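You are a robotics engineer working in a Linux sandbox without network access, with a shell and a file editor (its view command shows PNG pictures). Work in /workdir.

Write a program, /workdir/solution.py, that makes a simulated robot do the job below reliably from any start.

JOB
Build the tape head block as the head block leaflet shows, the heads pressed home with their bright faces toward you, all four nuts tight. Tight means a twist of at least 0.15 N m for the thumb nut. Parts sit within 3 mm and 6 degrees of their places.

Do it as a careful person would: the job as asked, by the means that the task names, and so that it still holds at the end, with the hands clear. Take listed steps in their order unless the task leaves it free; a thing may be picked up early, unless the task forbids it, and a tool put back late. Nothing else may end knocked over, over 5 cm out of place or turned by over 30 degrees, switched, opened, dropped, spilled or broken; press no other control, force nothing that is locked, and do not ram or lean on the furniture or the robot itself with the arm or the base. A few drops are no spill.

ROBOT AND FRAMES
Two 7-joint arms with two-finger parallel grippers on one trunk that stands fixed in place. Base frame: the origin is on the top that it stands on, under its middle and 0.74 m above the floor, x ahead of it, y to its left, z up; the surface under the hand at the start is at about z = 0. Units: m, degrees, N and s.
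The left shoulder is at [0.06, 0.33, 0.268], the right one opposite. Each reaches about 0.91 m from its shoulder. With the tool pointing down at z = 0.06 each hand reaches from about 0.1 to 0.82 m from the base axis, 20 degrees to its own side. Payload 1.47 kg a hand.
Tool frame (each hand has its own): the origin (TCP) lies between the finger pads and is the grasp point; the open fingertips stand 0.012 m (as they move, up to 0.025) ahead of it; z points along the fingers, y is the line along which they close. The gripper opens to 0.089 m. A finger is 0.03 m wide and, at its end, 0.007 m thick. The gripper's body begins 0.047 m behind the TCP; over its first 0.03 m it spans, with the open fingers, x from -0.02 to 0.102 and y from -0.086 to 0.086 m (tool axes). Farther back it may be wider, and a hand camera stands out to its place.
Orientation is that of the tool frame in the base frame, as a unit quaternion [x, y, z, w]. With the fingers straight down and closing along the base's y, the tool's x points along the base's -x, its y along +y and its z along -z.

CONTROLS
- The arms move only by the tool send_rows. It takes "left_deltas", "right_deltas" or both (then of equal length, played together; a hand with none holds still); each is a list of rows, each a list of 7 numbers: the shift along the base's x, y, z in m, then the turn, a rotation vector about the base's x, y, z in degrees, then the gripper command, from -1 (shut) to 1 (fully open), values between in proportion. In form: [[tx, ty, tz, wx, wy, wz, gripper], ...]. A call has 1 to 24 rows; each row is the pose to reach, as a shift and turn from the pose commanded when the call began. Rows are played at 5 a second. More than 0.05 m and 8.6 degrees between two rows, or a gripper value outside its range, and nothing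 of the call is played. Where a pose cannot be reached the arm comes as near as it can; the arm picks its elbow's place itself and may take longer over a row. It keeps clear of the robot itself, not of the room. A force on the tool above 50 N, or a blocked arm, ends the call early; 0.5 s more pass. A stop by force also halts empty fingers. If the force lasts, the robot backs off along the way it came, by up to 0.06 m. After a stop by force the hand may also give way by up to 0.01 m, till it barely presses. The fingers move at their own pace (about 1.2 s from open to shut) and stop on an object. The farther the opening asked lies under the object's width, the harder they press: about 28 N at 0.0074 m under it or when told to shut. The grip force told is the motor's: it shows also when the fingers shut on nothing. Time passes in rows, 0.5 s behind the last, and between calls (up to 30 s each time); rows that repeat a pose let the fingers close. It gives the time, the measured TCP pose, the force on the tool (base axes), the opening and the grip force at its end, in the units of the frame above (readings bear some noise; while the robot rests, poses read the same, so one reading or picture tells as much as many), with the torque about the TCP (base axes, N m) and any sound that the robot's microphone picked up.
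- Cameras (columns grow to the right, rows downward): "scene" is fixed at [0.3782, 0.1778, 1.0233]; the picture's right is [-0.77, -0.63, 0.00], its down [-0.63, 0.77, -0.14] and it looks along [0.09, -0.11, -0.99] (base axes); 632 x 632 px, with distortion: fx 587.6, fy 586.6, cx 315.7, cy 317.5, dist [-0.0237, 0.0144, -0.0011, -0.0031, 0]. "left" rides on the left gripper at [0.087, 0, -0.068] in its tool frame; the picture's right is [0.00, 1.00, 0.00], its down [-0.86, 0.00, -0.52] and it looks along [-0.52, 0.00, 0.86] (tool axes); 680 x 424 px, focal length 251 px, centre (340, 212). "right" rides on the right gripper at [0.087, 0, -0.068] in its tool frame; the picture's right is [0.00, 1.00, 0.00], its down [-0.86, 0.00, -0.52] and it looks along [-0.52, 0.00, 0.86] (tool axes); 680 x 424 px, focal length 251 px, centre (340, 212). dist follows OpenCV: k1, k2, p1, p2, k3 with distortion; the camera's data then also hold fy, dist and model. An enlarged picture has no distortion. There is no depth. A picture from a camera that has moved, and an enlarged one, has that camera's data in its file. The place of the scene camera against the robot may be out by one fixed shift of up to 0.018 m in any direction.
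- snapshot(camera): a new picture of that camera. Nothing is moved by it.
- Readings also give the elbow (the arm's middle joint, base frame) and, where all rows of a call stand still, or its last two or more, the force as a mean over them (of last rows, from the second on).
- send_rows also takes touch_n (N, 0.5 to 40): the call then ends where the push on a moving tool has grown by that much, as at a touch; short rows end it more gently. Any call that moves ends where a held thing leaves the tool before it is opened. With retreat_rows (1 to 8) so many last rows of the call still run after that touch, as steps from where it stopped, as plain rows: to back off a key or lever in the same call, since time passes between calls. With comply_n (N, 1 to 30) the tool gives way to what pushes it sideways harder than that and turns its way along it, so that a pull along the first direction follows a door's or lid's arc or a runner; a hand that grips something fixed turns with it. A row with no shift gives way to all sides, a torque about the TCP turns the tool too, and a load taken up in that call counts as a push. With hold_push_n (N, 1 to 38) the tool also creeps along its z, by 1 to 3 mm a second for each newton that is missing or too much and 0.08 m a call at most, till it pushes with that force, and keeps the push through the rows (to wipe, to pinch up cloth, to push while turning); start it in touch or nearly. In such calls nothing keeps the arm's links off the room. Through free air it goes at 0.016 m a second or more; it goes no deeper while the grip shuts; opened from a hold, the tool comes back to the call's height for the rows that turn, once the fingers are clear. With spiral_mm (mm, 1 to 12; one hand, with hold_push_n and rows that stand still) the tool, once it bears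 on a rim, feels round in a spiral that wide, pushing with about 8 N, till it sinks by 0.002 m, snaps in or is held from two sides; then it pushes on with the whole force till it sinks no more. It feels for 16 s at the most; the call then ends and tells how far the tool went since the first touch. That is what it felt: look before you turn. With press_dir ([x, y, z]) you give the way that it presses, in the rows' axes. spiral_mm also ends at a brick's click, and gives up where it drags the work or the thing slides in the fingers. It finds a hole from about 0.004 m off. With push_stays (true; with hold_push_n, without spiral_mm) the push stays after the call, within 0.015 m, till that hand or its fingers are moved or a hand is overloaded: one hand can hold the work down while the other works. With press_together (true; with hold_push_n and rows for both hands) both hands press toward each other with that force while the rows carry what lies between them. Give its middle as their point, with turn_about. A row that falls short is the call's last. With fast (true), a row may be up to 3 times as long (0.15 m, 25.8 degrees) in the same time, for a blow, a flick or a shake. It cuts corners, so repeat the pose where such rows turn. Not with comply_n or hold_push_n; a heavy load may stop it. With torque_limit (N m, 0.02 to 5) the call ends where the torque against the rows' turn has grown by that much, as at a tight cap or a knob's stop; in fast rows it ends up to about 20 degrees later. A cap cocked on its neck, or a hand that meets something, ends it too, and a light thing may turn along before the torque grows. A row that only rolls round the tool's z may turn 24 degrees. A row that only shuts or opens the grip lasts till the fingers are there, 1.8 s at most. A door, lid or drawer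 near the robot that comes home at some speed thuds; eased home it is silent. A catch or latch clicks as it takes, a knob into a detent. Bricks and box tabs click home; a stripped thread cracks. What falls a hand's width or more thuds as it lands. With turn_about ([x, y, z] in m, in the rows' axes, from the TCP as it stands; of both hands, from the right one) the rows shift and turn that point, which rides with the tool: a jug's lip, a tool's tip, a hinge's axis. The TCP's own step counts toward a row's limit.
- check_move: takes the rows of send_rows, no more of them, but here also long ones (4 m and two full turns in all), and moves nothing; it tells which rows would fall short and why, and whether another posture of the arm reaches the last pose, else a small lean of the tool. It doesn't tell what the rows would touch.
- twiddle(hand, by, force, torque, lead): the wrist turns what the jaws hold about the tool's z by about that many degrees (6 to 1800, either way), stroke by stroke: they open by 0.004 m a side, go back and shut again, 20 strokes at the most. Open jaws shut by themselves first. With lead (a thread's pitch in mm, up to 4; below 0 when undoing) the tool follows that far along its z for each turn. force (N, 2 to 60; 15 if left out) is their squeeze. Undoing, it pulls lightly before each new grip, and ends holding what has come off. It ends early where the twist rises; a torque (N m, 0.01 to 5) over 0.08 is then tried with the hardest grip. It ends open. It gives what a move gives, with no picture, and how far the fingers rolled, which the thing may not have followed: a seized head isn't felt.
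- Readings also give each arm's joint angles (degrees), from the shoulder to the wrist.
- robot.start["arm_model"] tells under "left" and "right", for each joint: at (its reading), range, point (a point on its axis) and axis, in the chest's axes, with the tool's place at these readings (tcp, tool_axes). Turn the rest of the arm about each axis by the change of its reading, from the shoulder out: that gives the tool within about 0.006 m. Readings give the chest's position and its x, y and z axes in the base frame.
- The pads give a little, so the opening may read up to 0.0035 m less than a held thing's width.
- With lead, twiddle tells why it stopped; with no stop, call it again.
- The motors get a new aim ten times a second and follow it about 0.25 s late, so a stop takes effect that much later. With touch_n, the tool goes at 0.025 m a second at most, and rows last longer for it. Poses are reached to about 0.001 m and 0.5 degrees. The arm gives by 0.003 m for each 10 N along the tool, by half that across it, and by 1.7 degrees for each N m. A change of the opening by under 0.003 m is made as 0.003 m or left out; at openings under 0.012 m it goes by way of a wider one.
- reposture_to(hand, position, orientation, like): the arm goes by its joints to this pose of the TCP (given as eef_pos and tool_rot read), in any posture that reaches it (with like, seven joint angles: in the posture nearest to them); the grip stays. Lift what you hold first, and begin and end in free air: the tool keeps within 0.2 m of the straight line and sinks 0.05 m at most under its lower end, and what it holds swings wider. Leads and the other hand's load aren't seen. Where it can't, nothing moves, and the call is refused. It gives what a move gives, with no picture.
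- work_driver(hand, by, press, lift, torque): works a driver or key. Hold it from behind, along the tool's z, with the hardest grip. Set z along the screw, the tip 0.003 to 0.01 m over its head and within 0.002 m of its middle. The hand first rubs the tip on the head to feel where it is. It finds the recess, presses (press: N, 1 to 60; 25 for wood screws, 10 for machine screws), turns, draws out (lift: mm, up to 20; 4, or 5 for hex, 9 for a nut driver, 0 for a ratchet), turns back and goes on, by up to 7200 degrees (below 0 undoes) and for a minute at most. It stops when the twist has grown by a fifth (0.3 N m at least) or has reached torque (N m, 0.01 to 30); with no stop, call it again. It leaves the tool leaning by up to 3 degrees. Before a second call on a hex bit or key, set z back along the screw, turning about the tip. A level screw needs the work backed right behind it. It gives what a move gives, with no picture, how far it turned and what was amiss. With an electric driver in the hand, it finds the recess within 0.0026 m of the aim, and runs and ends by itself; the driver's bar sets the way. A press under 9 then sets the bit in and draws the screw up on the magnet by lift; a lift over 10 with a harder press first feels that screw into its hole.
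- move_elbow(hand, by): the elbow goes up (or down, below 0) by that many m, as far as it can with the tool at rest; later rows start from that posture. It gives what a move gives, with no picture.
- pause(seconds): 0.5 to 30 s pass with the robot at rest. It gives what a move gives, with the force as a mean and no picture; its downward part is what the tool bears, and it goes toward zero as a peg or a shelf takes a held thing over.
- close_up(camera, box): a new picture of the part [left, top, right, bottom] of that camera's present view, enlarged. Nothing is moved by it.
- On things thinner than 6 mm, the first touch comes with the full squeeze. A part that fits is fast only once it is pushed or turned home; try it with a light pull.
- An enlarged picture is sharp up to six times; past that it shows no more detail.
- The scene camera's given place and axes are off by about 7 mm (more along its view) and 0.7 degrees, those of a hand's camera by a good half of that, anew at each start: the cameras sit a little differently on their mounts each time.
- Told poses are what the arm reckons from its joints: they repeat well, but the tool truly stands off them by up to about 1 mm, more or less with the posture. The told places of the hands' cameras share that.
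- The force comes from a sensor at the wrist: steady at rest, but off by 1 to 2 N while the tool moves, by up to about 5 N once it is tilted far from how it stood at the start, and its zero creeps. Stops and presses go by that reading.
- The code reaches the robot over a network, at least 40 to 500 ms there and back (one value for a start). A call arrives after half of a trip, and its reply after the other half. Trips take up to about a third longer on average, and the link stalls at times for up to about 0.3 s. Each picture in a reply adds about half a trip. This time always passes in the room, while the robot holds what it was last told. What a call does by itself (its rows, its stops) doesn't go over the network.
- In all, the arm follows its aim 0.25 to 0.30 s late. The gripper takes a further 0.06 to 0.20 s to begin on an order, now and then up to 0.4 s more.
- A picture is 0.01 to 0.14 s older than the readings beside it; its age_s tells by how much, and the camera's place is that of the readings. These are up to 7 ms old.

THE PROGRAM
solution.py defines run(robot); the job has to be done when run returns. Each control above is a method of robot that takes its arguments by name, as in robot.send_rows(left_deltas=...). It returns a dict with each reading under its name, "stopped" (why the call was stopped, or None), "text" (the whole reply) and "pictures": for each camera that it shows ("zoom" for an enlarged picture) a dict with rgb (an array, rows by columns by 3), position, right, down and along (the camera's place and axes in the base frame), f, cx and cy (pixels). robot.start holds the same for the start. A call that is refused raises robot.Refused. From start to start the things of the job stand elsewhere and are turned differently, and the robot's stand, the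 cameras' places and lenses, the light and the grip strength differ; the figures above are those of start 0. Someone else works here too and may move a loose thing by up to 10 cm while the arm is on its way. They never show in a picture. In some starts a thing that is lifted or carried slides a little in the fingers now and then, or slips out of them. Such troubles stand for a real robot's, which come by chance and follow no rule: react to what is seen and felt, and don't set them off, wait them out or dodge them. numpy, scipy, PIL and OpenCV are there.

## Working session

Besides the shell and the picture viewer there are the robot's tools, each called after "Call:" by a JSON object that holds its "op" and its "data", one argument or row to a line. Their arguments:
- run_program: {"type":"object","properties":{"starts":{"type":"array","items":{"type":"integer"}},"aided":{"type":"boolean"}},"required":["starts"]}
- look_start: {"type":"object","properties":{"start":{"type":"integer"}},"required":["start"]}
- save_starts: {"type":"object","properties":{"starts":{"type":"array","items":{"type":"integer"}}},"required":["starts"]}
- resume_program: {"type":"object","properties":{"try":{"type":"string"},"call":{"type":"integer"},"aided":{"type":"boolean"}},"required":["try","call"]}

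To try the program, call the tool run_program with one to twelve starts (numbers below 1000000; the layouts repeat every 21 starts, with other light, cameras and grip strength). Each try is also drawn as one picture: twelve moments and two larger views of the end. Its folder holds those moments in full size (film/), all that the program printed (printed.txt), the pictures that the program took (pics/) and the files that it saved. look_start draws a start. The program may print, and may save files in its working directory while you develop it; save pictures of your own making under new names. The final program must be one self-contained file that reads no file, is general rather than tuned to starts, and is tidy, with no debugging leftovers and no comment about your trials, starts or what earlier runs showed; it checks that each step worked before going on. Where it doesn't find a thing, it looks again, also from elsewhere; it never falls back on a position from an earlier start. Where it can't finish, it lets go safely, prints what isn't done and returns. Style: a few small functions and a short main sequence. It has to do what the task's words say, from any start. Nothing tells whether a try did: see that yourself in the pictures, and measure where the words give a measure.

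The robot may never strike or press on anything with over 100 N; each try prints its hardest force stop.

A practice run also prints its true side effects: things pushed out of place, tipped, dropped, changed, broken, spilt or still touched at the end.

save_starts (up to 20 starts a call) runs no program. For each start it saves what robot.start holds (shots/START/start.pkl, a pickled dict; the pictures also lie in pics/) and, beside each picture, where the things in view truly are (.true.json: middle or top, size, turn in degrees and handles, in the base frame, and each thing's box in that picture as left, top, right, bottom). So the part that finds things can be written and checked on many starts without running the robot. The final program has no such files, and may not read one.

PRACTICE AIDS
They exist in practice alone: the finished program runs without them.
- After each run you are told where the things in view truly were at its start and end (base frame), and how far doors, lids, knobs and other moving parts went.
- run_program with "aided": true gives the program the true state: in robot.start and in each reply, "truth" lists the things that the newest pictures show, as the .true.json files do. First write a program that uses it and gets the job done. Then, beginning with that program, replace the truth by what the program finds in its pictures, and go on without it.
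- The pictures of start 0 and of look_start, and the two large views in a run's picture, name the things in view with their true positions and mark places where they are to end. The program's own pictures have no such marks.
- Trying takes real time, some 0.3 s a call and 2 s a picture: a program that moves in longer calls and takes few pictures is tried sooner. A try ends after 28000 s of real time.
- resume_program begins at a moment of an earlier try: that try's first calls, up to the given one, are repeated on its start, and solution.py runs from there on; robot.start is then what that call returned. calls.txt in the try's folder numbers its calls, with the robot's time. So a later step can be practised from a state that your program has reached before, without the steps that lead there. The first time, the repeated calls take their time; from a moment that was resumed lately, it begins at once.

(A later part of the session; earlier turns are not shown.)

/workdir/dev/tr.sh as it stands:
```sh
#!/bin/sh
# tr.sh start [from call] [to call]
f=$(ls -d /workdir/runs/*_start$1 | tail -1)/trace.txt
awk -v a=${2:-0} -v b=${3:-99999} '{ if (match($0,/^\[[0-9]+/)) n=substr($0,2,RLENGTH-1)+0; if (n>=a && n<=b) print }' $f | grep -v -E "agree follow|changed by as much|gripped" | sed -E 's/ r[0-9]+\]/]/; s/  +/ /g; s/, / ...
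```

Call:
{"op": "run_program", "data": {
  "starts": [189,190,191,192,193,198,220,200,201,202,203,204],
  "aided": true
}}

```text
start 189: the program ran to its end; ended at 1147 s after 395 calls; force stops 0; side effects: none; picture: runs/019_start189/film.png
truly, at the start (base frame, m): hum shield middle [0.188, -0.063, 0.024], turned 155.0 degrees; tape guide middle [0.594, -0.171, 0.026], turned 30.0 degrees; nylon collar middle [0.676, 0.017, 0.016], turned 9.0 degrees; tape guide middle [0.275, -0.063, 0.026], turned -1.0 degrees; nylon collar middle [0.263, 0.003, 0.016], turned -165.0 degrees; idler roller middle [0.687, -0.048, 0.018], turned -119.0 degrees; pinch roller middle [0.205, 0.045, 0.018], turned -180.0 degrees; head cover middle [0.465, -0.125, 0.027], turned 180.0 degrees; erase head middle [0.729, -0.144, 0.021], turned 81.0 degrees; record head middle [0.739, 0.007, 0.021], turned 24.0 degrees; play head middle [0.828, -0.019, 0.021], turned 78.0 degrees; thumb nut middle [0.792, -0.13, 0.017], turned 173.0 degrees; thumb nut middle [0.164, -0.13, 0.017], turned 85.0 degrees; thumb nut middle [0.618, -0.096, 0.017], turned 129.0 degrees; thumb nut middle [0.46, -0.197, 0.017], turned -76.0 degrees; head block plate middle [0.465, -0.005, 0.045], turned 180.0 degrees
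truly, at the end (base frame, m): hum shield middle [0.188, -0.063, 0.024], turned 155.0 degrees; tape guide middle [0.594, -0.171, 0.026], turned 30.0 degrees; nylon collar middle [0.676, 0.017, 0.016], turned 9.0 degrees; tape guide middle [0.275, -0.063, 0.026], turned -1.0 degrees; nylon collar middle [0.263, 0.003, 0.016], turned -165.0 degrees; idler roller middle [0.687, -0.048, 0.018], turned -119.0 degrees; pinch roller middle [0.205, 0.045, 0.018], turned 180.0 degrees; head cover middle [0.465, -0.125, 0.027], turned 180.0 degrees; erase head middle [0.509, -0.031, 0.037], turned 180.0 degrees; record head middle [0.738, 0.007, 0.02], turned 24.0 degrees; play head middle [0.828, -0.021, 0.02], turned 78.0 degrees; thumb nut middle [0.792, -0.13, 0.017], turned 172.0 degrees; thumb nut middle [0.164, -0.13, 0.017], turned 85.0 degrees; thumb nut middle [0.618, -0.096, 0.017], turned 129.0 degrees; thumb nut middle [0.46, -0.197, 0.017], turned -76.0 degrees; head block plate middle [0.465, -0.005, 0.045], turned 180.0 degrees
0 done; 6 retries; cut off 2035

start 190: the program ran to its end; ended at 1164 s after 425 calls; force stops 0; side effects: none; picture: runs/019_start190/film.png
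truly, at the start (base frame, m): hum shield middle [0.103, 0.01, 0.024], turned 62.0 degrees; tape guide middle [0.538, -0.221, 0.009], turned 0.0 degrees; nylon collar middle [0.534, 0.089, 0.01], turned -170.0 degrees; tape guide middle [0.276, -0.107, 0.026], turned -88.0 degrees; nylon collar middle [0.247, -0.042, 0.016], turned -130.0 degrees; idler roller middle [0.761, -0.148, 0.018], turned 151.0 degrees; pinch roller middle [0.205, 0.045, 0.018], turned 180.0 degrees; head cover middle [0.465, -0.125, 0.027], turned 180.0 degrees; erase head middle [0.696, 0.028, 0.023], turned 0.0 degrees; record head middle [0.799, 0.072, 0.021], turned -96.0 degrees; play head middle [0.796, 0.013, 0.021], turned -74.0 degrees; thumb nut middle [0.687, -0.124, 0.017], turned -160.0 degrees; thumb nut middle [0.203, -0.13, 0.017], turned 16.0 degrees; thumb nut middle [0.636, -0.125, 0.017], turned -156.0 degrees; thumb nut middle [0.317, -0.129, 0.017], turned -133.0 degrees; head block plate middle [0.465, -0.005, 0.045], turned 180.0 degrees
truly, at the end (base frame, m): hum shield middle [0.103, 0.01, 0.024], turned 62.0 degrees; tape guide middle [0.538, -0.221, 0.009], turned 0.0 degrees; nylon collar middle [0.534, 0.089, 0.01], turned -170.0 degrees; tape guide middle [0.276, -0.107, 0.026], turned -88.0 degrees; nylon collar middle [0.247, -0.042, 0.016], turned -130.0 degrees; idler roller middle [0.761, -0.148, 0.018], turned 151.0 degrees; pinch roller middle [0.205, 0.045, 0.018], turned 180.0 degrees; head cover middle [0.465, -0.125, 0.027], turned 180.0 degrees; erase head middle [0.509, -0.031, 0.037], turned -180.0 degrees; record head middle [0.798, 0.071, 0.02], turned -96.0 degrees; play head middle [0.796, 0.012, 0.02], turned -74.0 degrees; thumb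 nut middle [0.687, -0.124, 0.017], turned -160.0 degrees; thumb nut middle [0.203, -0.13, 0.017], turned 16.0 degrees; thumb nut middle [0.636, -0.125, 0.017], turned -156.0 degrees; thumb nut middle [0.317, -0.129, 0.017], turned -133.0 degrees; head block plate middle [0.465, -0.005, 0.045], turned 180.0 degrees
0 done; 6 retries; cut off 2148

start 191: the program ran to its end; ended at 965 s after 346 calls; force stops 0; side effects: none; picture: runs/019_start191/film.png
truly, at the start (base frame, m): hum shield middle [0.152, -0.01, 0.024], turned 4.0 degrees; tape guide middle [0.619, -0.17, 0.026], turned -133.0 degrees; nylon collar middle [0.791, -0.127, 0.016], turned -38.0 degrees; tape guide middle [0.335, -0.102, 0.026], turned 53.0 degrees; nylon collar middle [0.234, -0.042, 0.016], turned -38.0 degrees; idler roller middle [0.735, -0.116, 0.018], turned -162.0 degrees; pinch roller middle [0.205, 0.045, 0.018], turned 180.0 degrees; head cover middle [0.465, -0.125, 0.027], turned 180.0 degrees; erase head middle [0.807, 0.091, 0.013], turned -2.0 degrees; record head middle [0.655, 0.003, 0.02], turned -166.0 degrees; play head middle [0.822, -0.024, 0.02], turned 154.0 degrees; thumb nut middle [0.736, -0.168, 0.017], turned -169.0 degrees; thumb nut middle [0.119, 0.089, 0.011], turned -165.0 degrees; thumb nut middle [0.522, -0.185, 0.017], turned 21.0 degrees; thumb nut middle [0.294, -0.02, 0.017], turned -93.0 degrees; head block leaflet middle [0.457, -0.33, 0.133], turned -178.0 degrees
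truly, at the end (base frame, m): hum shield middle [0.152, -0.01, 0.024], turned 4.0 degrees; tape guide middle [0.619, -0.17, 0.026], turned -133.0 degrees; nylon collar middle [0.791, -0.127, 0.016], turned -38.0 degrees; tape guide middle [0.335, -0.102, 0.026], turned 53.0 degrees; nylon collar middle [0.234, -0.042, 0.016], turned -38.0 degrees; idler roller middle [0.735, -0.116, 0.018], turned -162.0 degrees; pinch roller middle [0.205, 0.045, 0.018], turned 180.0 degrees; head cover middle [0.465, -0.125, 0.027], turned 180.0 degrees; erase head middle [0.509, -0.031, 0.037], turned -180.0 degrees; record head middle [0.656, 0.003, 0.02], turned -166.0 degrees; play head middle [0.822, -0.024, 0.02], turned 154.0 degrees; thumb nut middle [0.736, -0.168, 0.017], turned -169.0 degrees; thumb nut middle [0.119, 0.089, 0.011], turned -164.0 degrees; thumb nut middle [0.522, -0.185, 0.017], turned 21.0 degrees; thumb nut middle [0.294, -0.02, 0.017], turned -93.0 degrees; head block plate middle [0.465, -0.005, 0.045], turned 180.0 degrees
0 done; 6 retries; cut off 1831

start 192: the program ran to its end; ended at 1206 s after 396 calls; force stops 0; side effects: none; picture: runs/019_start192/film.png
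truly, at the start (base frame, m): hum shield middle [0.115, -0.066, 0.024], turned -145.0 degrees; tape guide middle [0.57, -0.192, 0.026], turned -175.0 degrees; nylon collar middle [0.802, 0.022, 0.016], turned -97.0 degrees; tape guide middle [0.479, -0.179, 0.026], turned 83.0 degrees; nylon collar middle [0.263, -0.041, 0.016], turned 19.0 degrees; idler roller middle [0.748, -0.151, 0.018], turned -124.0 degrees; pinch roller middle [0.205, 0.045, 0.018], turned 180.0 degrees; head cover middle [0.465, -0.125, 0.027], turned 180.0 degrees; erase head middle [0.645, 0.056, 0.029], turned 180.0 degrees; record head middle [0.817, -0.036, 0.021], turned 87.0 degrees; play head middle [0.771, -0.044, 0.021], turned 5.0 degrees; thumb nut middle [0.69, -0.012, 0.017], turned 59.0 degrees; thumb nut middle [0.197, -0.088, 0.017], turned 70.0 degrees; thumb nut middle [0.665, -0.174, 0.017], turned -9.0 degrees; thumb nut middle [0.337, -0.182, 0.017], turned -134.0 degrees; head block leaflet middle [0.481, -0.338, 0.133], turned 179.0 degrees
truly, at the end (base frame, m): hum shield middle [0.115, -0.066, 0.024], turned -145.0 degrees; tape guide middle [0.57, -0.192, 0.026], turned -175.0 degrees; nylon collar middle [0.802, 0.022, 0.016], turned -97.0 degrees; tape guide middle [0.536, -0.176, 0.026], turned 80.0 degrees; nylon collar middle [0.263, -0.041, 0.016], turned 19.0 degrees; idler roller middle [0.748, -0.151, 0.018], turned -124.0 degrees; pinch roller middle [0.205, 0.045, 0.018], turned 180.0 degrees; head cover middle [0.465, -0.125, 0.027], turned 180.0 degrees; erase head middle [0.509, -0.031, 0.037], turned -180.0 degrees; record head middle [0.817, -0.037, 0.02], turned 87.0 degrees; play head middle [0.77, -0.044, 0.02], turned 5.0 degrees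; thumb nut middle [0.69, -0.012, 0.017], turned 59.0 degrees; thumb nut middle [0.197, -0.088, 0.017], turned 70.0 degrees; thumb nut middle [0.665, -0.174, 0.017], turned -9.0 degrees; thumb nut middle [0.337, -0.182, 0.017], turned -134.0 degrees; head block plate middle [0.465, -0.005, 0.045], turned 180.0 degrees
0 done; 6 retries; cut off 2146

start 193: the program ran to its end; ended at 1085 s after 420 calls; force stops 0; side effects: none; picture: runs/019_start193/film.png
truly, at the start (base frame, m): hum shield middle [0.419, 0.108, 0.013], turned -7.0 degrees; tape guide middle [0.645, -0.01, 0.026], turned 180.0 degrees; nylon collar middle [0.606, 0.078, 0.016], turned -170.0 degrees; tape guide middle [0.248, -0.09, 0.026], turned -154.0 degrees; nylon collar middle [0.258, -0.048, 0.016], turned 91.0 degrees; idler roller middle [0.782, -0.075, 0.018], turned -71.0 degrees; pinch roller middle [0.205, 0.045, 0.018], turned 180.0 degrees; head cover middle [0.465, -0.125, 0.027], turned 180.0 degrees; erase head middle [0.806, -0.016, 0.021], turned -49.0 degrees; record head middle [0.713, -0.008, 0.021], turned -89.0 degrees; play head middle [0.706, -0.043, 0.021], turned -3.0 degrees; thumb nut middle [0.695, -0.153, 0.017], turned 105.0 degrees; thumb nut middle [0.15, -0.009, 0.017], turned 147.0 degrees; thumb nut middle [0.628, -0.135, 0.017], turned 171.0 degrees; thumb nut middle [0.51, -0.177, 0.017], turned -145.0 degrees; head block leaflet middle [0.436, -0.345, 0.133], turned 180.0 degrees
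truly, at the end (base frame, m): hum shield middle [0.419, 0.108, 0.013], turned -7.0 degrees; tape guide middle [0.645, -0.01, 0.026], turned 180.0 degrees; nylon collar middle [0.606, 0.078, 0.016], turned -170.0 degrees; tape guide middle [0.248, -0.09, 0.026], turned -154.0 degrees; nylon collar middle [0.258, -0.048, 0.016], turned 91.0 degrees; idler roller middle [0.782, -0.075, 0.018], turned -71.0 degrees; pinch roller middle [0.205, 0.045, 0.018], turned 180.0 degrees; head cover middle [0.465, -0.125, 0.027], turned 180.0 degrees; erase head middle [0.509, -0.031, 0.037], turned 180.0 degrees; record head middle [0.713, -0.009, 0.02], turned -89.0 degrees; play head middle [0.705, -0.043, 0.02], turned -3.0 degrees; thumb nut middle [0.695, -0.153, 0.017], turned 105.0 degrees; thumb nut middle [0.15, -0.009, 0.017], turned 147.0 degrees; thumb nut middle [0.628, -0.135, 0.017], turned 171.0 degrees; thumb nut middle [0.51, -0.177, 0.017], turned -145.0 degrees; head block plate middle [0.465, -0.005, 0.045], turned 180.0 degrees
0 done; 6 retries; cut off 2048

start 198: the program ran to its end; ended at 1025 s after 356 calls; force stops 0; side effects: none; picture: runs/019_start198/film.png
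truly, at the start (base frame, m): hum shield middle [0.316, 0.111, 0.014], turned -22.0 degrees; tape guide middle [0.667, -0.163, 0.026], turned 42.0 degrees; nylon collar middle [0.546, 0.095, 0.009], turned 176.0 degrees; tape guide middle [0.428, -0.171, 0.026], turned -19.0 degrees; nylon collar middle [0.209, -0.009, 0.016], turned 164.0 degrees; idler roller middle [0.743, -0.11, 0.018], turned 159.0 degrees; pinch roller middle [0.252, 0.047, 0.018], turned 82.0 degrees; head cover middle [0.465, -0.125, 0.027], turned 180.0 degrees; erase head middle [0.793, -0.094, 0.021], turned 151.0 degrees; record head middle [0.831, -0.023, 0.022], turned -66.0 degrees; play head middle [0.82, 0.053, 0.021], turned 178.0 degrees; thumb nut middle [0.704, -0.038, 0.017], turned -120.0 degrees; thumb nut middle [0.11, -0.057, 0.017], turned 107.0 degrees; thumb nut middle [0.562, -0.197, 0.017], turned -34.0 degrees; thumb nut middle [0.312, -0.101, 0.017], turned 119.0 degrees; head block leaflet middle [0.466, -0.33, 0.133], turned -179.0 degrees
truly, at the end (base frame, m): hum shield middle [0.316, 0.111, 0.014], turned -22.0 degrees; tape guide middle [0.667, -0.163, 0.026], turned 42.0 degrees; nylon collar middle [0.546, 0.095, 0.009], turned 176.0 degrees; tape guide middle [0.428, -0.171, 0.026], turned -19.0 degrees; nylon collar middle [0.209, -0.009, 0.016], turned 164.0 degrees; idler roller middle [0.743, -0.11, 0.018], turned 159.0 degrees; pinch roller middle [0.252, 0.047, 0.018], turned 82.0 degrees; head cover middle [0.465, -0.125, 0.027], turned 180.0 degrees; erase head middle [0.509, -0.031, 0.037], turned -180.0 degrees; record head middle [0.83, -0.023, 0.021], turned -67.0 degrees; play head middle [0.819, 0.053, 0.02], turned 178.0 degrees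; thumb nut middle [0.704, -0.038, 0.017], turned -120.0 degrees; thumb nut middle [0.11, -0.057, 0.017], turned 107.0 degrees; thumb nut middle [0.562, -0.197, 0.017], turned -34.0 degrees; thumb nut middle [0.312, -0.101, 0.017], turned 119.0 degrees; head block plate middle [0.465, -0.005, 0.045], turned 180.0 degrees
0 done; 6 retries; cut off 1886

start 220: the program ran to its end; ended at 1245 s after 479 calls; force stops 0; side effects: none; picture: runs/019_start220/film.png
truly, at the start (base frame, m): hum shield middle [0.21, -0.087, 0.024], turned 3.0 degrees; tape guide middle [0.518, -0.175, 0.026], turned -24.0 degrees; nylon collar middle [0.739, -0.058, 0.016], turned 56.0 degrees; tape guide middle [0.432, -0.182, 0.026], turned -172.0 degrees; nylon collar middle [0.217, -0.045, 0.016], turned -52.0 degrees; idler roller middle [0.648, -0.007, 0.018], turned -52.0 degrees; pinch roller middle [0.252, 0.047, 0.018], turned 122.0 degrees; head cover middle [0.465, -0.125, 0.027], turned 180.0 degrees; erase head middle [0.741, -0.139, 0.021], turned 58.0 degrees; record head middle [0.824, -0.062, 0.021], turned 17.0 degrees; play head middle [0.705, 0.019, 0.021], turned 106.0 degrees; thumb nut middle [0.796, -0.119, 0.017], turned 154.0 degrees; thumb nut middle [0.124, 0.053, 0.017], turned 172.0 degrees; thumb nut middle [0.635, -0.113, 0.017], turned -125.0 degrees; thumb nut middle [0.319, -0.142, 0.017], turned 148.0 degrees; head block plate middle [0.465, -0.005, 0.045], turned 180.0 degrees
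truly, at the end (base frame, m): hum shield middle [0.21, -0.087, 0.024], turned 3.0 degrees; tape guide middle [0.568, -0.17, 0.026], turned -15.0 degrees; nylon collar middle [0.739, -0.058, 0.016], turned 56.0 degrees; tape guide middle [0.432, -0.182, 0.026], turned -172.0 degrees; nylon collar middle [0.217, -0.045, 0.016], turned -52.0 degrees; idler roller middle [0.648, -0.007, 0.018], turned -52.0 degrees; pinch roller middle [0.252, 0.047, 0.018], turned 122.0 degrees; head cover middle [0.465, -0.125, 0.027], turned 180.0 degrees; erase head middle [0.509, -0.031, 0.037], turned -180.0 degrees; record head middle [0.823, -0.063, 0.02], turned 17.0 degrees; play head middle [0.705, 0.02, 0.02], turned 106.0 degrees; thumb nut middle [0.796, -0.119, 0.017], turned 154.0 degrees; thumb nut middle [0.124, 0.053, 0.017], turned 172.0 degrees; thumb nut middle [0.635, -0.113, 0.017], turned -125.0 degrees; thumb nut middle [0.319, -0.142, 0.017], turned 148.0 degrees; head block plate middle [0.465, -0.005, 0.045], turned 180.0 degrees
0 done; 6 retries; cut off 2279

start 200: the program ran to its end; ended at 1223 s after 413 calls; force stops 0; side effects: none; picture: runs/019_start200/film.png
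truly, at the start (base frame, m): hum shield middle [0.43, 0.097, 0.018], turned 164.0 degrees; tape guide middle [0.424, -0.197, 0.026], turned 168.0 degrees; nylon collar middle [0.795, 0.059, 0.016], turned 121.0 degrees; tape guide middle [0.286, -0.154, 0.026], turned -162.0 degrees; nylon collar middle [0.204, -0.021, 0.016], turned -13.0 degrees; idler roller middle [0.703, -0.035, 0.018], turned 117.0 degrees; pinch roller middle [0.205, 0.045, 0.018], turned 180.0 degrees; head cover middle [0.465, -0.125, 0.027], turned 180.0 degrees; erase head middle [0.687, 0.021, 0.02], turned 56.0 degrees; record head middle [0.773, -0.049, 0.02], turned -38.0 degrees; play head middle [0.793, -0.126, 0.02], turned 91.0 degrees; thumb nut middle [0.705, -0.169, 0.017], turned -69.0 degrees; thumb nut middle [0.237, -0.123, 0.017], turned 130.0 degrees; thumb nut middle [0.633, -0.117, 0.017], turned -48.0 degrees; thumb nut middle [0.321, -0.11, 0.017], turned 126.0 degrees; head block plate middle [0.465, -0.005, 0.045], turned 180.0 degrees
truly, at the end (base frame, m): hum shield middle [0.43, 0.097, 0.018], turned 164.0 degrees; tape guide middle [0.424, -0.197, 0.026], turned 168.0 degrees; nylon collar middle [0.795, 0.059, 0.016], turned 121.0 degrees; tape guide middle [0.286, -0.154, 0.026], turned -162.0 degrees; nylon collar middle [0.204, -0.021, 0.016], turned -13.0 degrees; idler roller middle [0.703, -0.035, 0.018], turned 117.0 degrees; pinch roller middle [0.205, 0.045, 0.018], turned 180.0 degrees; head cover middle [0.465, -0.125, 0.027], turned 180.0 degrees; erase head middle [0.509, -0.031, 0.037], turned 180.0 degrees; record head middle [0.773, -0.049, 0.02], turned -38.0 degrees; play head middle [0.793, -0.126, 0.02], turned 91.0 degrees;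 thumb nut middle [0.705, -0.169, 0.017], turned -69.0 degrees; thumb nut middle [0.237, -0.123, 0.017], turned 130.0 degrees; thumb nut middle [0.633, -0.117, 0.017], turned -48.0 degrees; thumb nut middle [0.321, -0.11, 0.017], turned 126.0 degrees; head block plate middle [0.465, -0.005, 0.045], turned 180.0 degrees
0 done; 6 retries; cut off 2155

start 201: the program ran to its end; ended at 1513 s after 539 calls; force stops 0; side effects: none; picture: runs/019_start201/film.png
truly, at the start (base frame, m): hum shield middle [0.189, 0.043, 0.024], turned 121.0 degrees; tape guide middle [0.496, -0.167, 0.026], turned 169.0 degrees; nylon collar middle [0.744, -0.178, 0.016], turned -174.0 degrees; tape guide middle [0.382, -0.196, 0.026], turned 174.0 degrees; nylon collar middle [0.308, -0.031, 0.016], turned -107.0 degrees; idler roller middle [0.861, -0.101, 0.018], turned -120.0 degrees; pinch roller middle [0.284, 0.049, 0.018], turned 42.0 degrees; head cover middle [0.515, -0.125, 0.027], turned 180.0 degrees; erase head middle [0.806, 0.017, 0.021], turned 37.0 degrees; record head middle [0.79, -0.148, 0.021], turned 168.0 degrees; play head middle [0.713, 0.019, 0.021], turned -125.0 degrees; thumb nut middle [0.74, -0.121, 0.017], turned 12.0 degrees; thumb nut middle [0.192, -0.066, 0.017], turned 22.0 degrees; thumb nut middle [0.695, -0.075, 0.017], turned 180.0 degrees; thumb nut middle [0.619, -0.185, 0.017], turned 42.0 degrees; head block leaflet middle [0.581, -0.334, 0.133], turned -178.0 degrees
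truly, at the end (base frame, m): hum shield middle [0.189, 0.043, 0.024], turned 121.0 degrees; tape guide middle [0.469, -0.179, 0.026], turned 171.0 degrees; nylon collar middle [0.744, -0.178, 0.016], turned -174.0 degrees; tape guide middle [0.382, -0.196, 0.026], turned 174.0 degrees; nylon collar middle [0.308, -0.031, 0.016], turned -107.0 degrees; idler roller middle [0.861, -0.101, 0.018], turned -120.0 degrees; pinch roller middle [0.284, 0.049, 0.018], turned 42.0 degrees; head cover middle [0.515, -0.125, 0.027], turned 180.0 degrees; erase head middle [0.559, -0.031, 0.037], turned 180.0 degrees; record head middle [0.789, -0.148, 0.02], turned 168.0 degrees; play head middle [0.712, 0.018, 0.02], turned -125.0 degrees; thumb nut middle [0.74, -0.121, 0.017], turned 12.0 degrees; thumb nut middle [0.192, -0.066, 0.017], turned 22.0 degrees; thumb nut middle [0.695, -0.075, 0.017], turned 180.0 degrees; thumb nut middle [0.619, -0.185, 0.017], turned 42.0 degrees; head block plate middle [0.515, -0.005, 0.045], turned 180.0 degrees
0 done; 6 retries; cut off 2774

start 202: the program ran to its end; ended at 1437 s after 534 calls; force stops 0; side effects: none; picture: runs/019_start202/film.png
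truly, at the start (base frame, m): hum shield middle [0.156, 0.044, 0.024], turned 94.0 degrees; tape guide middle [0.591, -0.105, 0.026], turned 178.0 degrees; nylon collar middle [0.641, 0.02, 0.016], turned -126.0 degrees; tape guide middle [0.485, -0.219, 0.009], turned -179.0 degrees; nylon collar middle [0.218, -0.056, 0.016], turned 76.0 degrees; idler roller middle [0.805, -0.017, 0.018], turned 46.0 degrees; pinch roller middle [0.205, 0.045, 0.018], turned 180.0 degrees; head cover middle [0.465, -0.125, 0.027], turned 180.0 degrees; erase head middle [0.686, -0.058, 0.021], turned -144.0 degrees; record head middle [0.83, 0.052, 0.021], turned -38.0 degrees; play head middle [0.61, 0.099, 0.015], turned 150.0 degrees; thumb nut middle [0.778, -0.113, 0.017], turned 118.0 degrees; thumb nut middle [0.137, -0.08, 0.017], turned -157.0 degrees; thumb nut middle [0.635, -0.153, 0.017], turned 64.0 degrees; thumb nut middle [0.384, -0.174, 0.017], turned 33.0 degrees; head block leaflet middle [0.453, -0.333, 0.133], turned -179.0 degrees
truly, at the end (base frame, m): hum shield middle [0.156, 0.044, 0.024], turned 94.0 degrees; tape guide middle [0.591, -0.105, 0.026], turned 178.0 degrees; nylon collar middle [0.641, 0.02, 0.016], turned -126.0 degrees; tape guide middle [0.485, -0.219, 0.009], turned -179.0 degrees; nylon collar middle [0.218, -0.056, 0.016], turned 76.0 degrees; idler roller middle [0.805, -0.017, 0.018], turned 46.0 degrees; pinch roller middle [0.205, 0.045, 0.018], turned 180.0 degrees; head cover middle [0.465, -0.125, 0.027], turned 180.0 degrees; erase head middle [0.509, -0.031, 0.037], turned 180.0 degrees; record head middle [0.831, 0.052, 0.02], turned -38.0 degrees; play head middle [0.61, 0.099, 0.015], turned 150.0 degrees;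 thumb nut middle [0.137, -0.08, 0.017], turned -157.0 degrees; thumb nut middle [0.635, -0.153, 0.017], turned 64.0 degrees; thumb nut middle [0.384, -0.174, 0.017], turned 33.0 degrees; head block plate middle [0.465, -0.005, 0.045], turned 180.0 degrees; head block tray middle [0.465, -0.06, 0.011], turned 180.0 degrees
0 done; 6 retries; cut off 2546

start 203: the program ran to its end; ended at 1742 s after 650 calls; force stops 0; side effects: none; picture: runs/019_start203/film.png
truly, at the start (base frame, m): hum shield middle [0.11, 0.029, 0.024], turned -103.0 degrees; tape guide middle [0.678, -0.119, 0.026], turned -128.0 degrees; nylon collar middle [0.717, -0.137, 0.016], turned 164.0 degrees; tape guide middle [0.5, -0.216, 0.009], turned 180.0 degrees; nylon collar middle [0.23, -0.01, 0.016], turned 180.0 degrees; idler roller middle [0.646, 0.007, 0.018], turned 133.0 degrees; pinch roller middle [0.205, 0.045, 0.018], turned 180.0 degrees; head cover middle [0.465, -0.125, 0.027], turned 180.0 degrees; erase head middle [0.809, -0.01, 0.021], turned 38.0 degrees; record head middle [0.442, 0.111, 0.011], turned 80.0 degrees; play head middle [0.828, 0.041, 0.021], turned -94.0 degrees; thumb nut middle [0.787, -0.136, 0.017], turned -24.0 degrees; thumb nut middle [0.185, -0.099, 0.017], turned -138.0 degrees; thumb nut middle [0.595, -0.118, 0.017], turned 115.0 degrees; thumb nut middle [0.452, -0.21, 0.011], turned -100.0 degrees; head block leaflet middle [0.465, -0.332, 0.133], turned 180.0 degrees
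truly, at the end (base frame, m): hum shield middle [0.11, 0.029, 0.024], turned -103.0 degrees; tape guide middle [0.678, -0.119, 0.026], turned -128.0 degrees; tape guide middle [0.5, -0.216, 0.009], turned 180.0 degrees; nylon collar middle [0.23, -0.01, 0.016], turned 180.0 degrees; idler roller middle [0.646, 0.007, 0.018], turned 133.0 degrees; pinch roller middle [0.205, 0.045, 0.018], turned 180.0 degrees; head cover middle [0.465, -0.125, 0.027], turned 180.0 degrees; erase head middle [0.509, -0.031, 0.037], turned -180.0 degrees; record head middle [0.442, 0.111, 0.011], turned 80.0 degrees; play head middle [0.827, 0.04, 0.02], turned -94.0 degrees; thumb nut middle [0.787, -0.136, 0.017], turned -24.0 degrees; thumb nut middle [0.185, -0.099, 0.017], turned -138.0 degrees; thumb nut middle [0.595, -0.118, 0.017], turned 115.0 degrees; thumb nut middle [0.452, -0.21, 0.011], turned -101.0 degrees; head block plate middle [0.465, -0.005, 0.045], turned 180.0 degrees; head block tray middle [0.465, -0.06, 0.011], turned 180.0 degrees
0 done; 6 retries; cut off 3171

start 204: the program ran to its end; ended at 1154 s after 408 calls; force stops 0; side effects: none; picture: runs/019_start204/film.png
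truly, at the start (base frame, m): hum shield middle [0.118, 0.06, 0.024], turned 150.0 degrees; tape guide middle [0.332, -0.146, 0.026], turned -64.0 degrees; nylon collar middle [0.737, -0.087, 0.016], turned -114.0 degrees; tape guide middle [0.285, -0.01, 0.026], turned 180.0 degrees; nylon collar middle [0.22, -0.019, 0.016], turned 162.0 degrees; idler roller middle [0.809, -0.046, 0.018], turned -22.0 degrees; pinch roller middle [0.234, 0.05, 0.018], turned -55.0 degrees; head cover middle [0.465, -0.125, 0.027], turned 180.0 degrees; erase head middle [0.83, 0.099, 0.015], turned 179.0 degrees; record head middle [0.53, 0.091, 0.011], turned 91.0 degrees; play head middle [0.805, 0.011, 0.021], turned -36.0 degrees; thumb nut middle [0.692, -0.162, 0.017], turned -142.0 degrees; thumb nut middle [0.231, -0.15, 0.017], turned 79.0 degrees; thumb nut middle [0.394, -0.21, 0.011], turned -130.0 degrees; thumb nut middle [0.287, -0.16, 0.017], turned -160.0 degrees; head block leaflet middle [0.478, -0.335, 0.133], turned 180.0 degrees
truly, at the end (base frame, m): hum shield middle [0.118, 0.06, 0.024], turned 150.0 degrees; tape guide middle [0.332, -0.146, 0.026], turned -64.0 degrees; tape guide middle [0.285, -0.01, 0.026], turned 180.0 degrees; nylon collar middle [0.22, -0.019, 0.016], turned 162.0 degrees; idler roller middle [0.809, -0.046, 0.018], turned -22.0 degrees; pinch roller middle [0.234, 0.05, 0.018], turned -55.0 degrees; head cover middle [0.465, -0.125, 0.027], turned 180.0 degrees; erase head middle [0.509, -0.031, 0.037], turned 180.0 degrees; record head middle [0.53, 0.091, 0.01], turned 90.0 degrees; play head middle [0.806, 0.011, 0.02], turned -36.0 degrees; thumb nut middle [0.692, -0.162, 0.017], turned -142.0 degrees; thumb nut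 middle [0.231, -0.15, 0.017], turned 79.0 degrees; thumb nut middle [0.394, -0.21, 0.011], turned -129.0 degrees; thumb nut middle [0.287, -0.16, 0.017], turned -160.0 degrees; head block plate middle [0.465, -0.005, 0.045], turned 180.0 degrees; head block tray middle [0.465, -0.06, 0.011], turned 180.0 degrees
0 done; 6 retries; cut off 2149
```

```bash
cd /workdir; dev/tr.sh 189 170 260 | head -60
```

```text
[170 499s] see thumb nut [790.8,-130.2,16.5] t0 y36 err [-1.2,-0.2,-0.5] true t0 y173.0 47 0.79
[179 528s] see record head [739.6,3.4,19.7] t90 y24 err [-1.0,0.1,-1.3] true t90 y24.0 73 0.84
[186 549s] see thumb nut [616.9,-95.9,16.6] t0 y-0 err [-1.1,0.1,-0.4] true t0 y129.0 56 0.86
[193 574s] see thumb nut [162.9,-129.5,16.7] t0 y25 err [-1.1,0.5,-0.3] true t0 y85.0 51 0.82
[200 597s] see nylon collar [674.9,16.9,15.3] t0 y36 err [-1.1,-0.1,-0.7] true t0 y9.0 47 0.86
[208 617s] see thumb nut [811.6,-188.0,16.3] t90 y0 err [19.6,-58.0,-0.7] true t0 y173.0 11 0.49
[217 645s] see nylon collar [262.1,3.7,15.2] t0 y157 err [-0.9,0.7,-0.8] true t0 y-165.0 47 0.87
[217 645s] stock missing [] 15
[217 645s] PICK erase head right cost 10.7 w30/30 tilt 3 camz -0.06 s 0 d 2.5 put 0
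[227 672s] follow erase head [732.8,-143.3,19.4] t90 y82 err [-0.2,1.3,-1.6] true t90 y81.0
[240 700s] short 3.8
[259 731s] see erase head [494.9,164.7,10.0] t90 y-105 err [-1.2,0.6,-0.0] true t90 y-105.0 58 0.73
[259 731s] PICK erase head left cost 4.5 w22/22 tilt 31 camz -0.50 s 4 d 0.0 put 60
```

```bash
cd /workdir; wc -l dev/src/*.py; cat dev/src/h_job.py
```

```text
   96 dev/src/a_geom.py
  136 dev/src/b_shapes.py
  191 dev/src/c_view.py
  157 dev/src/d_arm.py
  187 dev/src/e_scene.py
   81 dev/src/f_room.py
  143 dev/src/g_grasp.py
  319 dev/src/h_job.py
 1310 total


# ---------------------------------------------------------------- the job

@dataclass
class Step:
    """A part, its seat on the plate (mm), and how far over the seat it meets its socket or post."""
    kind: Kind
    seat: tuple
    entry: float
    yaw: float = 0

    def on(self, plate):
        return plate @ shift(np.multiply(self.seat, MM)) @ turn(Z, self.yaw)

    def height_of(self, thing, plate):
        """How far (mm) the thing stands over this seat, if it is in line with it."""
        seat = self.on(plate)
        twist = min(self.kind.twist(thing.pose, seat @ turn(Z, yaw)) for yaw in self.kind.yaws)
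        *aside, over = (thing.at - seat[:3, 3]) / MM
        return over if thing.kind is self.kind and twist < 6 and norm(aside) < 2.5 else np.inf


STEPS = [Step(ERASE, (-44, 25, 11), 8), Step(RECORD, (0, 25, 11), 8), Step(PLAY, (44, 25, 11), 8),
         Step(SHIELD, (44, 25, 13.5), 22),
         Step(COLLAR, (-105, -31, 6), 39), Step(COLLAR, (105, -31, 6), 39),
         Step(GUIDE, (-84, 27, 15.5), 50), Step(GUIDE, (84, 27, 15.5), 50),
         Step(COVER, (0, 27, 35), 19, yaw=90), Step(IDLER, (-105, -31, 20), 27), Step(PINCH, (105, -31, 20), 27),
         Step(NUT, (-84, 27, 46), 11), Step(NUT, (84, 27, 46), 11),
         Step(NUT, (-105, -31, 35), 11), Step(NUT, (105, -31, 35), 11)]
# Tiles to search, in the plate's frame: x, y, half length, half width.
TRAY = [(x, 0.05, 0.105, 0.18) for x in (0.315, 0.105, -0.105, -0.315)]
BENCH = [(x, -0.23, 0.18, 0.105) for x in (0.18, -0.18)]
TIGHT, PITCH = 0.3, 1.0


class Eyes:
    """Finds things and keeps the room's lists true. One arm works at a time; the other rests."""

    def __init__(self, robot):
        self.room, self.left, self.right = Room(), Arm(robot, "left", 1), Arm(robot, "right", -1)
        self.arm, self.surveys, self.last_seen = self.right, 0, None

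    def use(self, arm):
        if arm is not self.arm:
            self.room.travel(self.arm, self.arm.rest)
            self.arm = arm
        return arm

    def look(self, points, margin, goal=None, but=None):
        if goal is not None:
            self.room.travel(self.arm, goal)
        view = self.arm.look(points, margin)
        view.blockers += [(thing.kind.shape, thing.pose) for thing in self.room.loose + self.room.fitted
                          if thing is not but and norm(thing.at - view.focus) < margin + 0.1]
        return view

    def overview(self, aside=0.0):
        """Two pictures of the whole bench."""
        self.use(self.left)
        goals = shift((0.47, 0.12, 0.42)) @ pointing_down(-90, 35), shift((0.42, -0.05, 0.42)) @ pointing_down(0, 25)
        return [self.look((0.5, -0.1, 0), 1, shift((aside, 0, 0)) @ goal) for goal in goals]

    def calibrate(self, arm):
        """Finds how the arm's camera sits on its mount; returns the plate's pose as that arm sees it."""
        self.use(arm)
        plate = self.room.plate
        views = [self.look(apply(plate, PLATE.edges[:, :3]), 0.015, looking(plate[:3, 3], arm.side * yaw, tilt))
                 for yaw, tilt in ((-110, 0), (-20, 35), (90, 0), (90, 35))]
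        arm.mount_error, plate = fit_mount(views, plate)
        for view in views:
            view.camera = view.told @ arm.mount_error
        return pose(frame(Z, plate[:3, 0]), plate[:3, 3]) if agreement(PLATE, plate, views)[1] > 0.6 else None

    def find_kit(self):
        """Finds the plate and the leaflet, and brings both cameras into one frame."""
        room = self.room
        for aside in (0, 0.08, -0.08):
            views = self.overview(aside)
            room.plate = find(PLATE, shift((0.5, 0, 0.03)), views[:1], 200, 180)
            room.leaflet = find(LEAFLET, room.plate @ shift((0, 0.24, -0.03)), views, 160, 20)
            room.plate = self.calibrate(self.left)
            other = None if room.plate is None else self.calibrate(self.right)
            if other is not None:
                self.right.offset = (room.plate - other)[:3, 3]
                room.leaflet = find(LEAFLET, room.plate @ shift((0, 0.24, -0.03)), self.overview(), 160, 20)
                return
        raise Trouble("the plate cannot be found")

    def inspect(self, kinds, spot, heights=range(-10, 13, 2), expected=None):
        """Looks closely at what rests on a spot, from three sides, and notes it if it is one of these kinds."""
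        room, middle = self.room, spot + (max(heights) + min(heights) + 20) / 2 * MM * Z
        margin = (max(max(kind.size) for kind in kinds) / 2 + 16 + max(heights) / 4) * MM
        views = [self.look(middle, margin, goal) for goal in list(room.viewpoints(self.arm, [middle], 3))]
        offsets, thing = lattice(14, 1.5, heights), None
        if expected is not None:
            thing = refined(Thing(kinds[0], search(kinds[0].shape, expected[None], views, offsets)[0][0]), views)
        if thing is None or thing.share < 0.65:
            thing = recognise(kinds, spot, views, offsets, 16)
        if thing.sure and not any(thing.same_as(known) for known in room.loose + room.fitted):
            room.loose.append(thing)
            return thing
        return None

    def missing(self):
        return Counter(step.kind for step in STEPS) - Counter(t.kind for t in self.room.loose + self.room.fitted)

    def scan(self, x, y, *half):
        """Pictures a tile of the bench: forgets what has gone from it, and returns hints of what is new."""
        room = self.room
        corners = apply(room.plate, np.insert(rectangle(*np.multiply(half, 2) + 0.03, x, y), 2, -0.02, 1))
        view = self.look(corners, 0, next(room.viewpoints(self.arm, corners, 1, (0, 25, 15)[self.surveys % 3], 0.36)))
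        view.blockers = view.blockers[:1]
        for thing in list(room.loose):
            if (np.abs(apply(inv(room.plate), thing.at)[:2] - (x, y)) <= half).all():
                if agreement(thing.kind.shape, thing.pose, [view])[1] < 0.5:
                    room.loose.remove(thing)
        hints = [recognise(SMALL, spot, [view], lattice(18, 1.2), 4)
                 for spot in blobs(view, room.plate, x, y, *half) if not room.taken(spot)]
        return [hint for hint in hints if hint.score > 8 and hint.share > 0.45]

    def find_cover(self):
        middle = self.room.plate @ shift((0, (0.1, -0.1)[self.surveys % 2], -0.014))
        T = find(COVER.shape, middle, self.overview(), 200, 90, (-12, 0, 12))
        self.inspect([COVER], T[:3, 3] - 0.004 * Z)

    def survey(self, tiles):
        """Scans the tiles and inspects the likeliest hints; the plate's own print comes last."""
        room, hints, misses = self.room, [], 0
        for tile in tiles:
            with suppress(Trouble):
                hints += self.scan(*tile)
        if COVER in self.missing():
            self.find_cover()
        hints.sort(key=lambda hint: 30 * (ground(room.plate, hint.at)[2] > room.plate[2, 3] - MM) - hint.score)
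        for hint in hints:
            if self.missing() and misses <= len(tiles) + self.surveys and not room.taken(hint.at):
                with suppress(Trouble):
                    misses += self.inspect(SMALL, ground(room.plate, hint.at)) is None

    def take_stock(self):
        """Looks round the place of the last trouble, over the tray and on the bench, till no part is missing."""
        self.use(self.left)
        near = [] if self.last_seen is None else [(*apply(inv(self.room.plate), self.last_seen)[:2], 0.12, 0.12)]
        for tiles in (near, TRAY, BENCH, TRAY):
            self.survey(tiles)
            if not self.missing():
                return
            self.surveys += tiles is BENCH


class Hands(Eyes):
    """Takes parts up, turns them upright and fits them."""

    def follow(self, thing):
        """Measures the thing again from just over it; it may have been moved."""
        view = self.look(thing.at, (max(thing.kind.size) / 2 + 14) * MM, but=thing)
        poses, _ = search(thing.kind.shape, thing.pose[None], [view], lattice(3, 0.5))
        T = settle(thing.kind, poses[0], [view], 0.01, 0.01)
        if agreement(thing.kind.shape, T, [view])[1] < 0.5:
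            self.room.loose.remove(thing)
            raise Trouble(f"the {thing.kind.name} is no longer where it was")
        thing.pose = T

    def feel(self, goal, force):
        """Goes slowly to the goal or until it touches; returns how far short it stopped."""
        return distance(self.arm.tool, goal) if self.arm.move(goal, 0.003, touch_n=force) else 0

    def pick(self, grasp):
        arm, thing, self.last_seen = self.use(grasp.arm), grasp.thing, grasp.thing.at
        arm.opening, way = grasp.opening, way_out(thing.pose @ grasp.approach)
        self.room.travel(arm, shift(HOVER * way) @ thing.pose @ grasp.approach)
        self.follow(thing)
        goal = thing.pose @ grasp.approach
        arm.move(shift((HOVER - 0.005) * way) @ goal)
        short = self.feel(goal, 5)
        self.room.loose.remove(thing)
        if short > 0.004:
            raise Trouble(f"the fingers met something on their way to the {thing.kind.name}")
        if short:
            arm.move(shift(MM * way) @ arm.aim)
        arm.grip(0)
        if not grasp.width - 0.004 < arm.width < grasp.opening - PLAY_ROOM + 0.003:
            arm.grip(grasp.opening)
            raise Trouble(f"the jaws did not close on the {thing.kind.name}")
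        offset = apply(inv(arm.tool), (goal @ grasp.hold)[:3, 3])
        arm.load = Thing(thing.kind, pose(grasp.hold, (offset[0], grasp.hold[1, 3], offset[2])))

    def lift(self):
        if self.arm.move(shift(HOVER * way_out(self.arm.aim)) @ self.arm.aim, 0.01):
            raise Trouble(f"the {self.arm.load.kind.name} did not come up")

    def let_go(self):
        arm, self.last_seen = self.arm, (self.arm.tool @ (self.arm.load.pose if self.arm.load else np.eye(4)))[:3, 3]
        arm.grip(arm.width + PLAY_ROOM)
        arm.load = None
        arm.move(shift(HOVER * way_out(arm.aim)) @ arm.aim, 0.015)

    def set_down(self, tilt):
        """Puts the load on the bench and looks how it has come to rest."""
        arm, kind = self.arm, self.arm.load.kind
        goal = bench_goal(self.room, arm, tilt, self.left.pivots[0])
        self.room.travel(arm, raised(goal, 0.025))
        self.feel(raised(goal, -0.004), 2.5)
        self.let_go()
        if not self.inspect([kind], ground(self.room.plate, self.last_seen), range(-4, 5, 2)):
            raise Trouble(f"the {kind.name} is not where it was set down")

    def line_up(self, step):
        """Carries the load over its seat and looks at both; returns the tool's pose that has it home."""
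        arm, room, shape = self.arm, self.room, step.kind.shape
        seat = step.on(room.plate)
        spin = turn(Z, seat_yaw(room, arm, seat))
        room.travel(arm, raised(seat @ spin @ inv(arm.load.pose), step.entry * MM + 0.025))
        view, held = self.look(ground(room.plate, seat[:3, 3]), 0.08), arm.tool @ arm.load.pose
        slides = np.arange(-2, 14) * MM
        slide = slides[view.evidence(shape, held[None], np.outer(slides, -Z)).argmax()]
        arm.load.pose = shift(slide * (slide > 0.002) * Z) @ arm.load.pose
        view.blockers.append((shape, arm.tool @ arm.load.pose))
        plate = fit(PLATE, room.plate, [view], (1, 1, 0.1, 0.01, 0.01, 0.2), (2, 1, 0.5, 0.5))
        return step.on(plate) @ spin @ inv(arm.load.pose)

    def enter(self, step, goal):
        """Lowers the load into its socket or over its post, feeling round for it if it meets the rim."""
        arm, inside = self.arm, (step.entry - 3) * MM
        for spiral in (3, 5):
            arm.move(raised(goal, (step.entry + 8) * MM), 0.01)
            if self.feel(goal, 4) < inside:
                return
            arm.play([arm.aim] * 5, hold_push_n=10, spiral_mm=spiral)
            if (arm.tool - goal)[2, 3] < inside:
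                return
            arm.rise(0.008)
        raise Trouble(f"the {step.kind.name} did not find its place")

    def tighten(self):
        """Runs the nut in the jaws down until it takes the torque."""
        arm, stopped = self.arm, None
        for _ in range(5):
            stopped = arm.twiddle(by=1080, force=15, torque=TIGHT, lead=PITCH)
            if stopped:
                break
        return "torque" in (stopped or "")

    def clear_way(self, things, whim):
        """A grasp that takes a neighbour of these things away to the bench."""
        near = [other for other in self.room.loose
                if other not in things and min(norm(other.at - thing.at) for thing in things) < 0.07]
        return best_grasp(self.room, (self.left, self.right), near, False, whim)

    def advance(self, step, whim):
        """Brings a part one move nearer to its seat; returns it once it is seen to be home."""
        room = self.room
        things = [thing for thing in room.loose if thing.kind is step.kind]
        if not things:
            raise Trouble(f"no {step.kind.name} can be found")
        begun = [thing for thing in things if step.height_of(thing, room.plate) < step.entry - 3]
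        grasp = best_grasp(room, (self.left, self.right), begun or things, True, whim) or self.clear_way(things, whim)
        if grasp is None:
            raise Trouble(f"the {step.kind.name} cannot be gripped")
        self.pick(grasp)
        if grasp.tilt is not None:
            self.lift()
            return self.set_down(grasp.tilt)
        if not begun:
            self.lift()
            self.enter(step, self.line_up(step))
        self.arm.play([self.arm.aim] * 5, hold_push_n=step.kind.push)
        fast = step.kind is not NUT or self.tighten()
        self.let_go()
        seat = step.on(room.plate)
        thing = self.inspect([step.kind], seat[:3, 3] - step.kind.depth(seat) * Z, range(-2, step.entry + 4), seat)
        if not (thing and fast and abs(step.height_of(thing, room.plate)) < 2.5):
            raise Trouble(f"the {step.kind.name} is not home")
        return thing

    def make_safe(self):
        """Ends with the hand empty and lifted."""
        arm = self.arm
        if arm.load and arm.width > 0.008:
            tilts, _ = settings(arm.load.kind, arm.load.pose[None], hand_balls(arm.width, arm.width + PLAY_ROOM))
            self.set_down(tilts[0])
        elif arm.load or arm.aim[2, 3] < 0.1:
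            self.let_go()

    def carry_out(self, step):
        troubles, thing = 0, None
        for _ in range(14):
            try:
                if thing is False:
                    self.make_safe()
                    self.take_stock()
                thing = self.advance(step, troubles)
            except Trouble as trouble:
                print(f"Trying again: {trouble}.")
                troubles, thing = troubles + 1, False
            if thing:
                self.room.loose.remove(thing)
                self.room.fitted.append(Thing(step.kind, step.on(self.room.plate)))
                return
        raise Trouble(f"the {step.kind.name} could not be fitted")


def run(robot):
    hands = Hands(robot)
    try:
        hands.find_kit()
        hands.take_stock()
        for step in STEPS:
            hands.carry_out(step)
        print("The head block is built.")
    except (Trouble, robot.Refused) as trouble:
        left = ", ".join(step.kind.name for step in STEPS[len(hands.room.fitted):])
        print(f"Stopped: {trouble}. Not fitted: {left}.")
    for finish in (hands.make_safe, lambda: hands.room.travel(hands.arm, hands.arm.rest)):
        try:
            finish()
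        except (Trouble, robot.Refused) as trouble:
            print(f"Could not clear away: {trouble}.")
```

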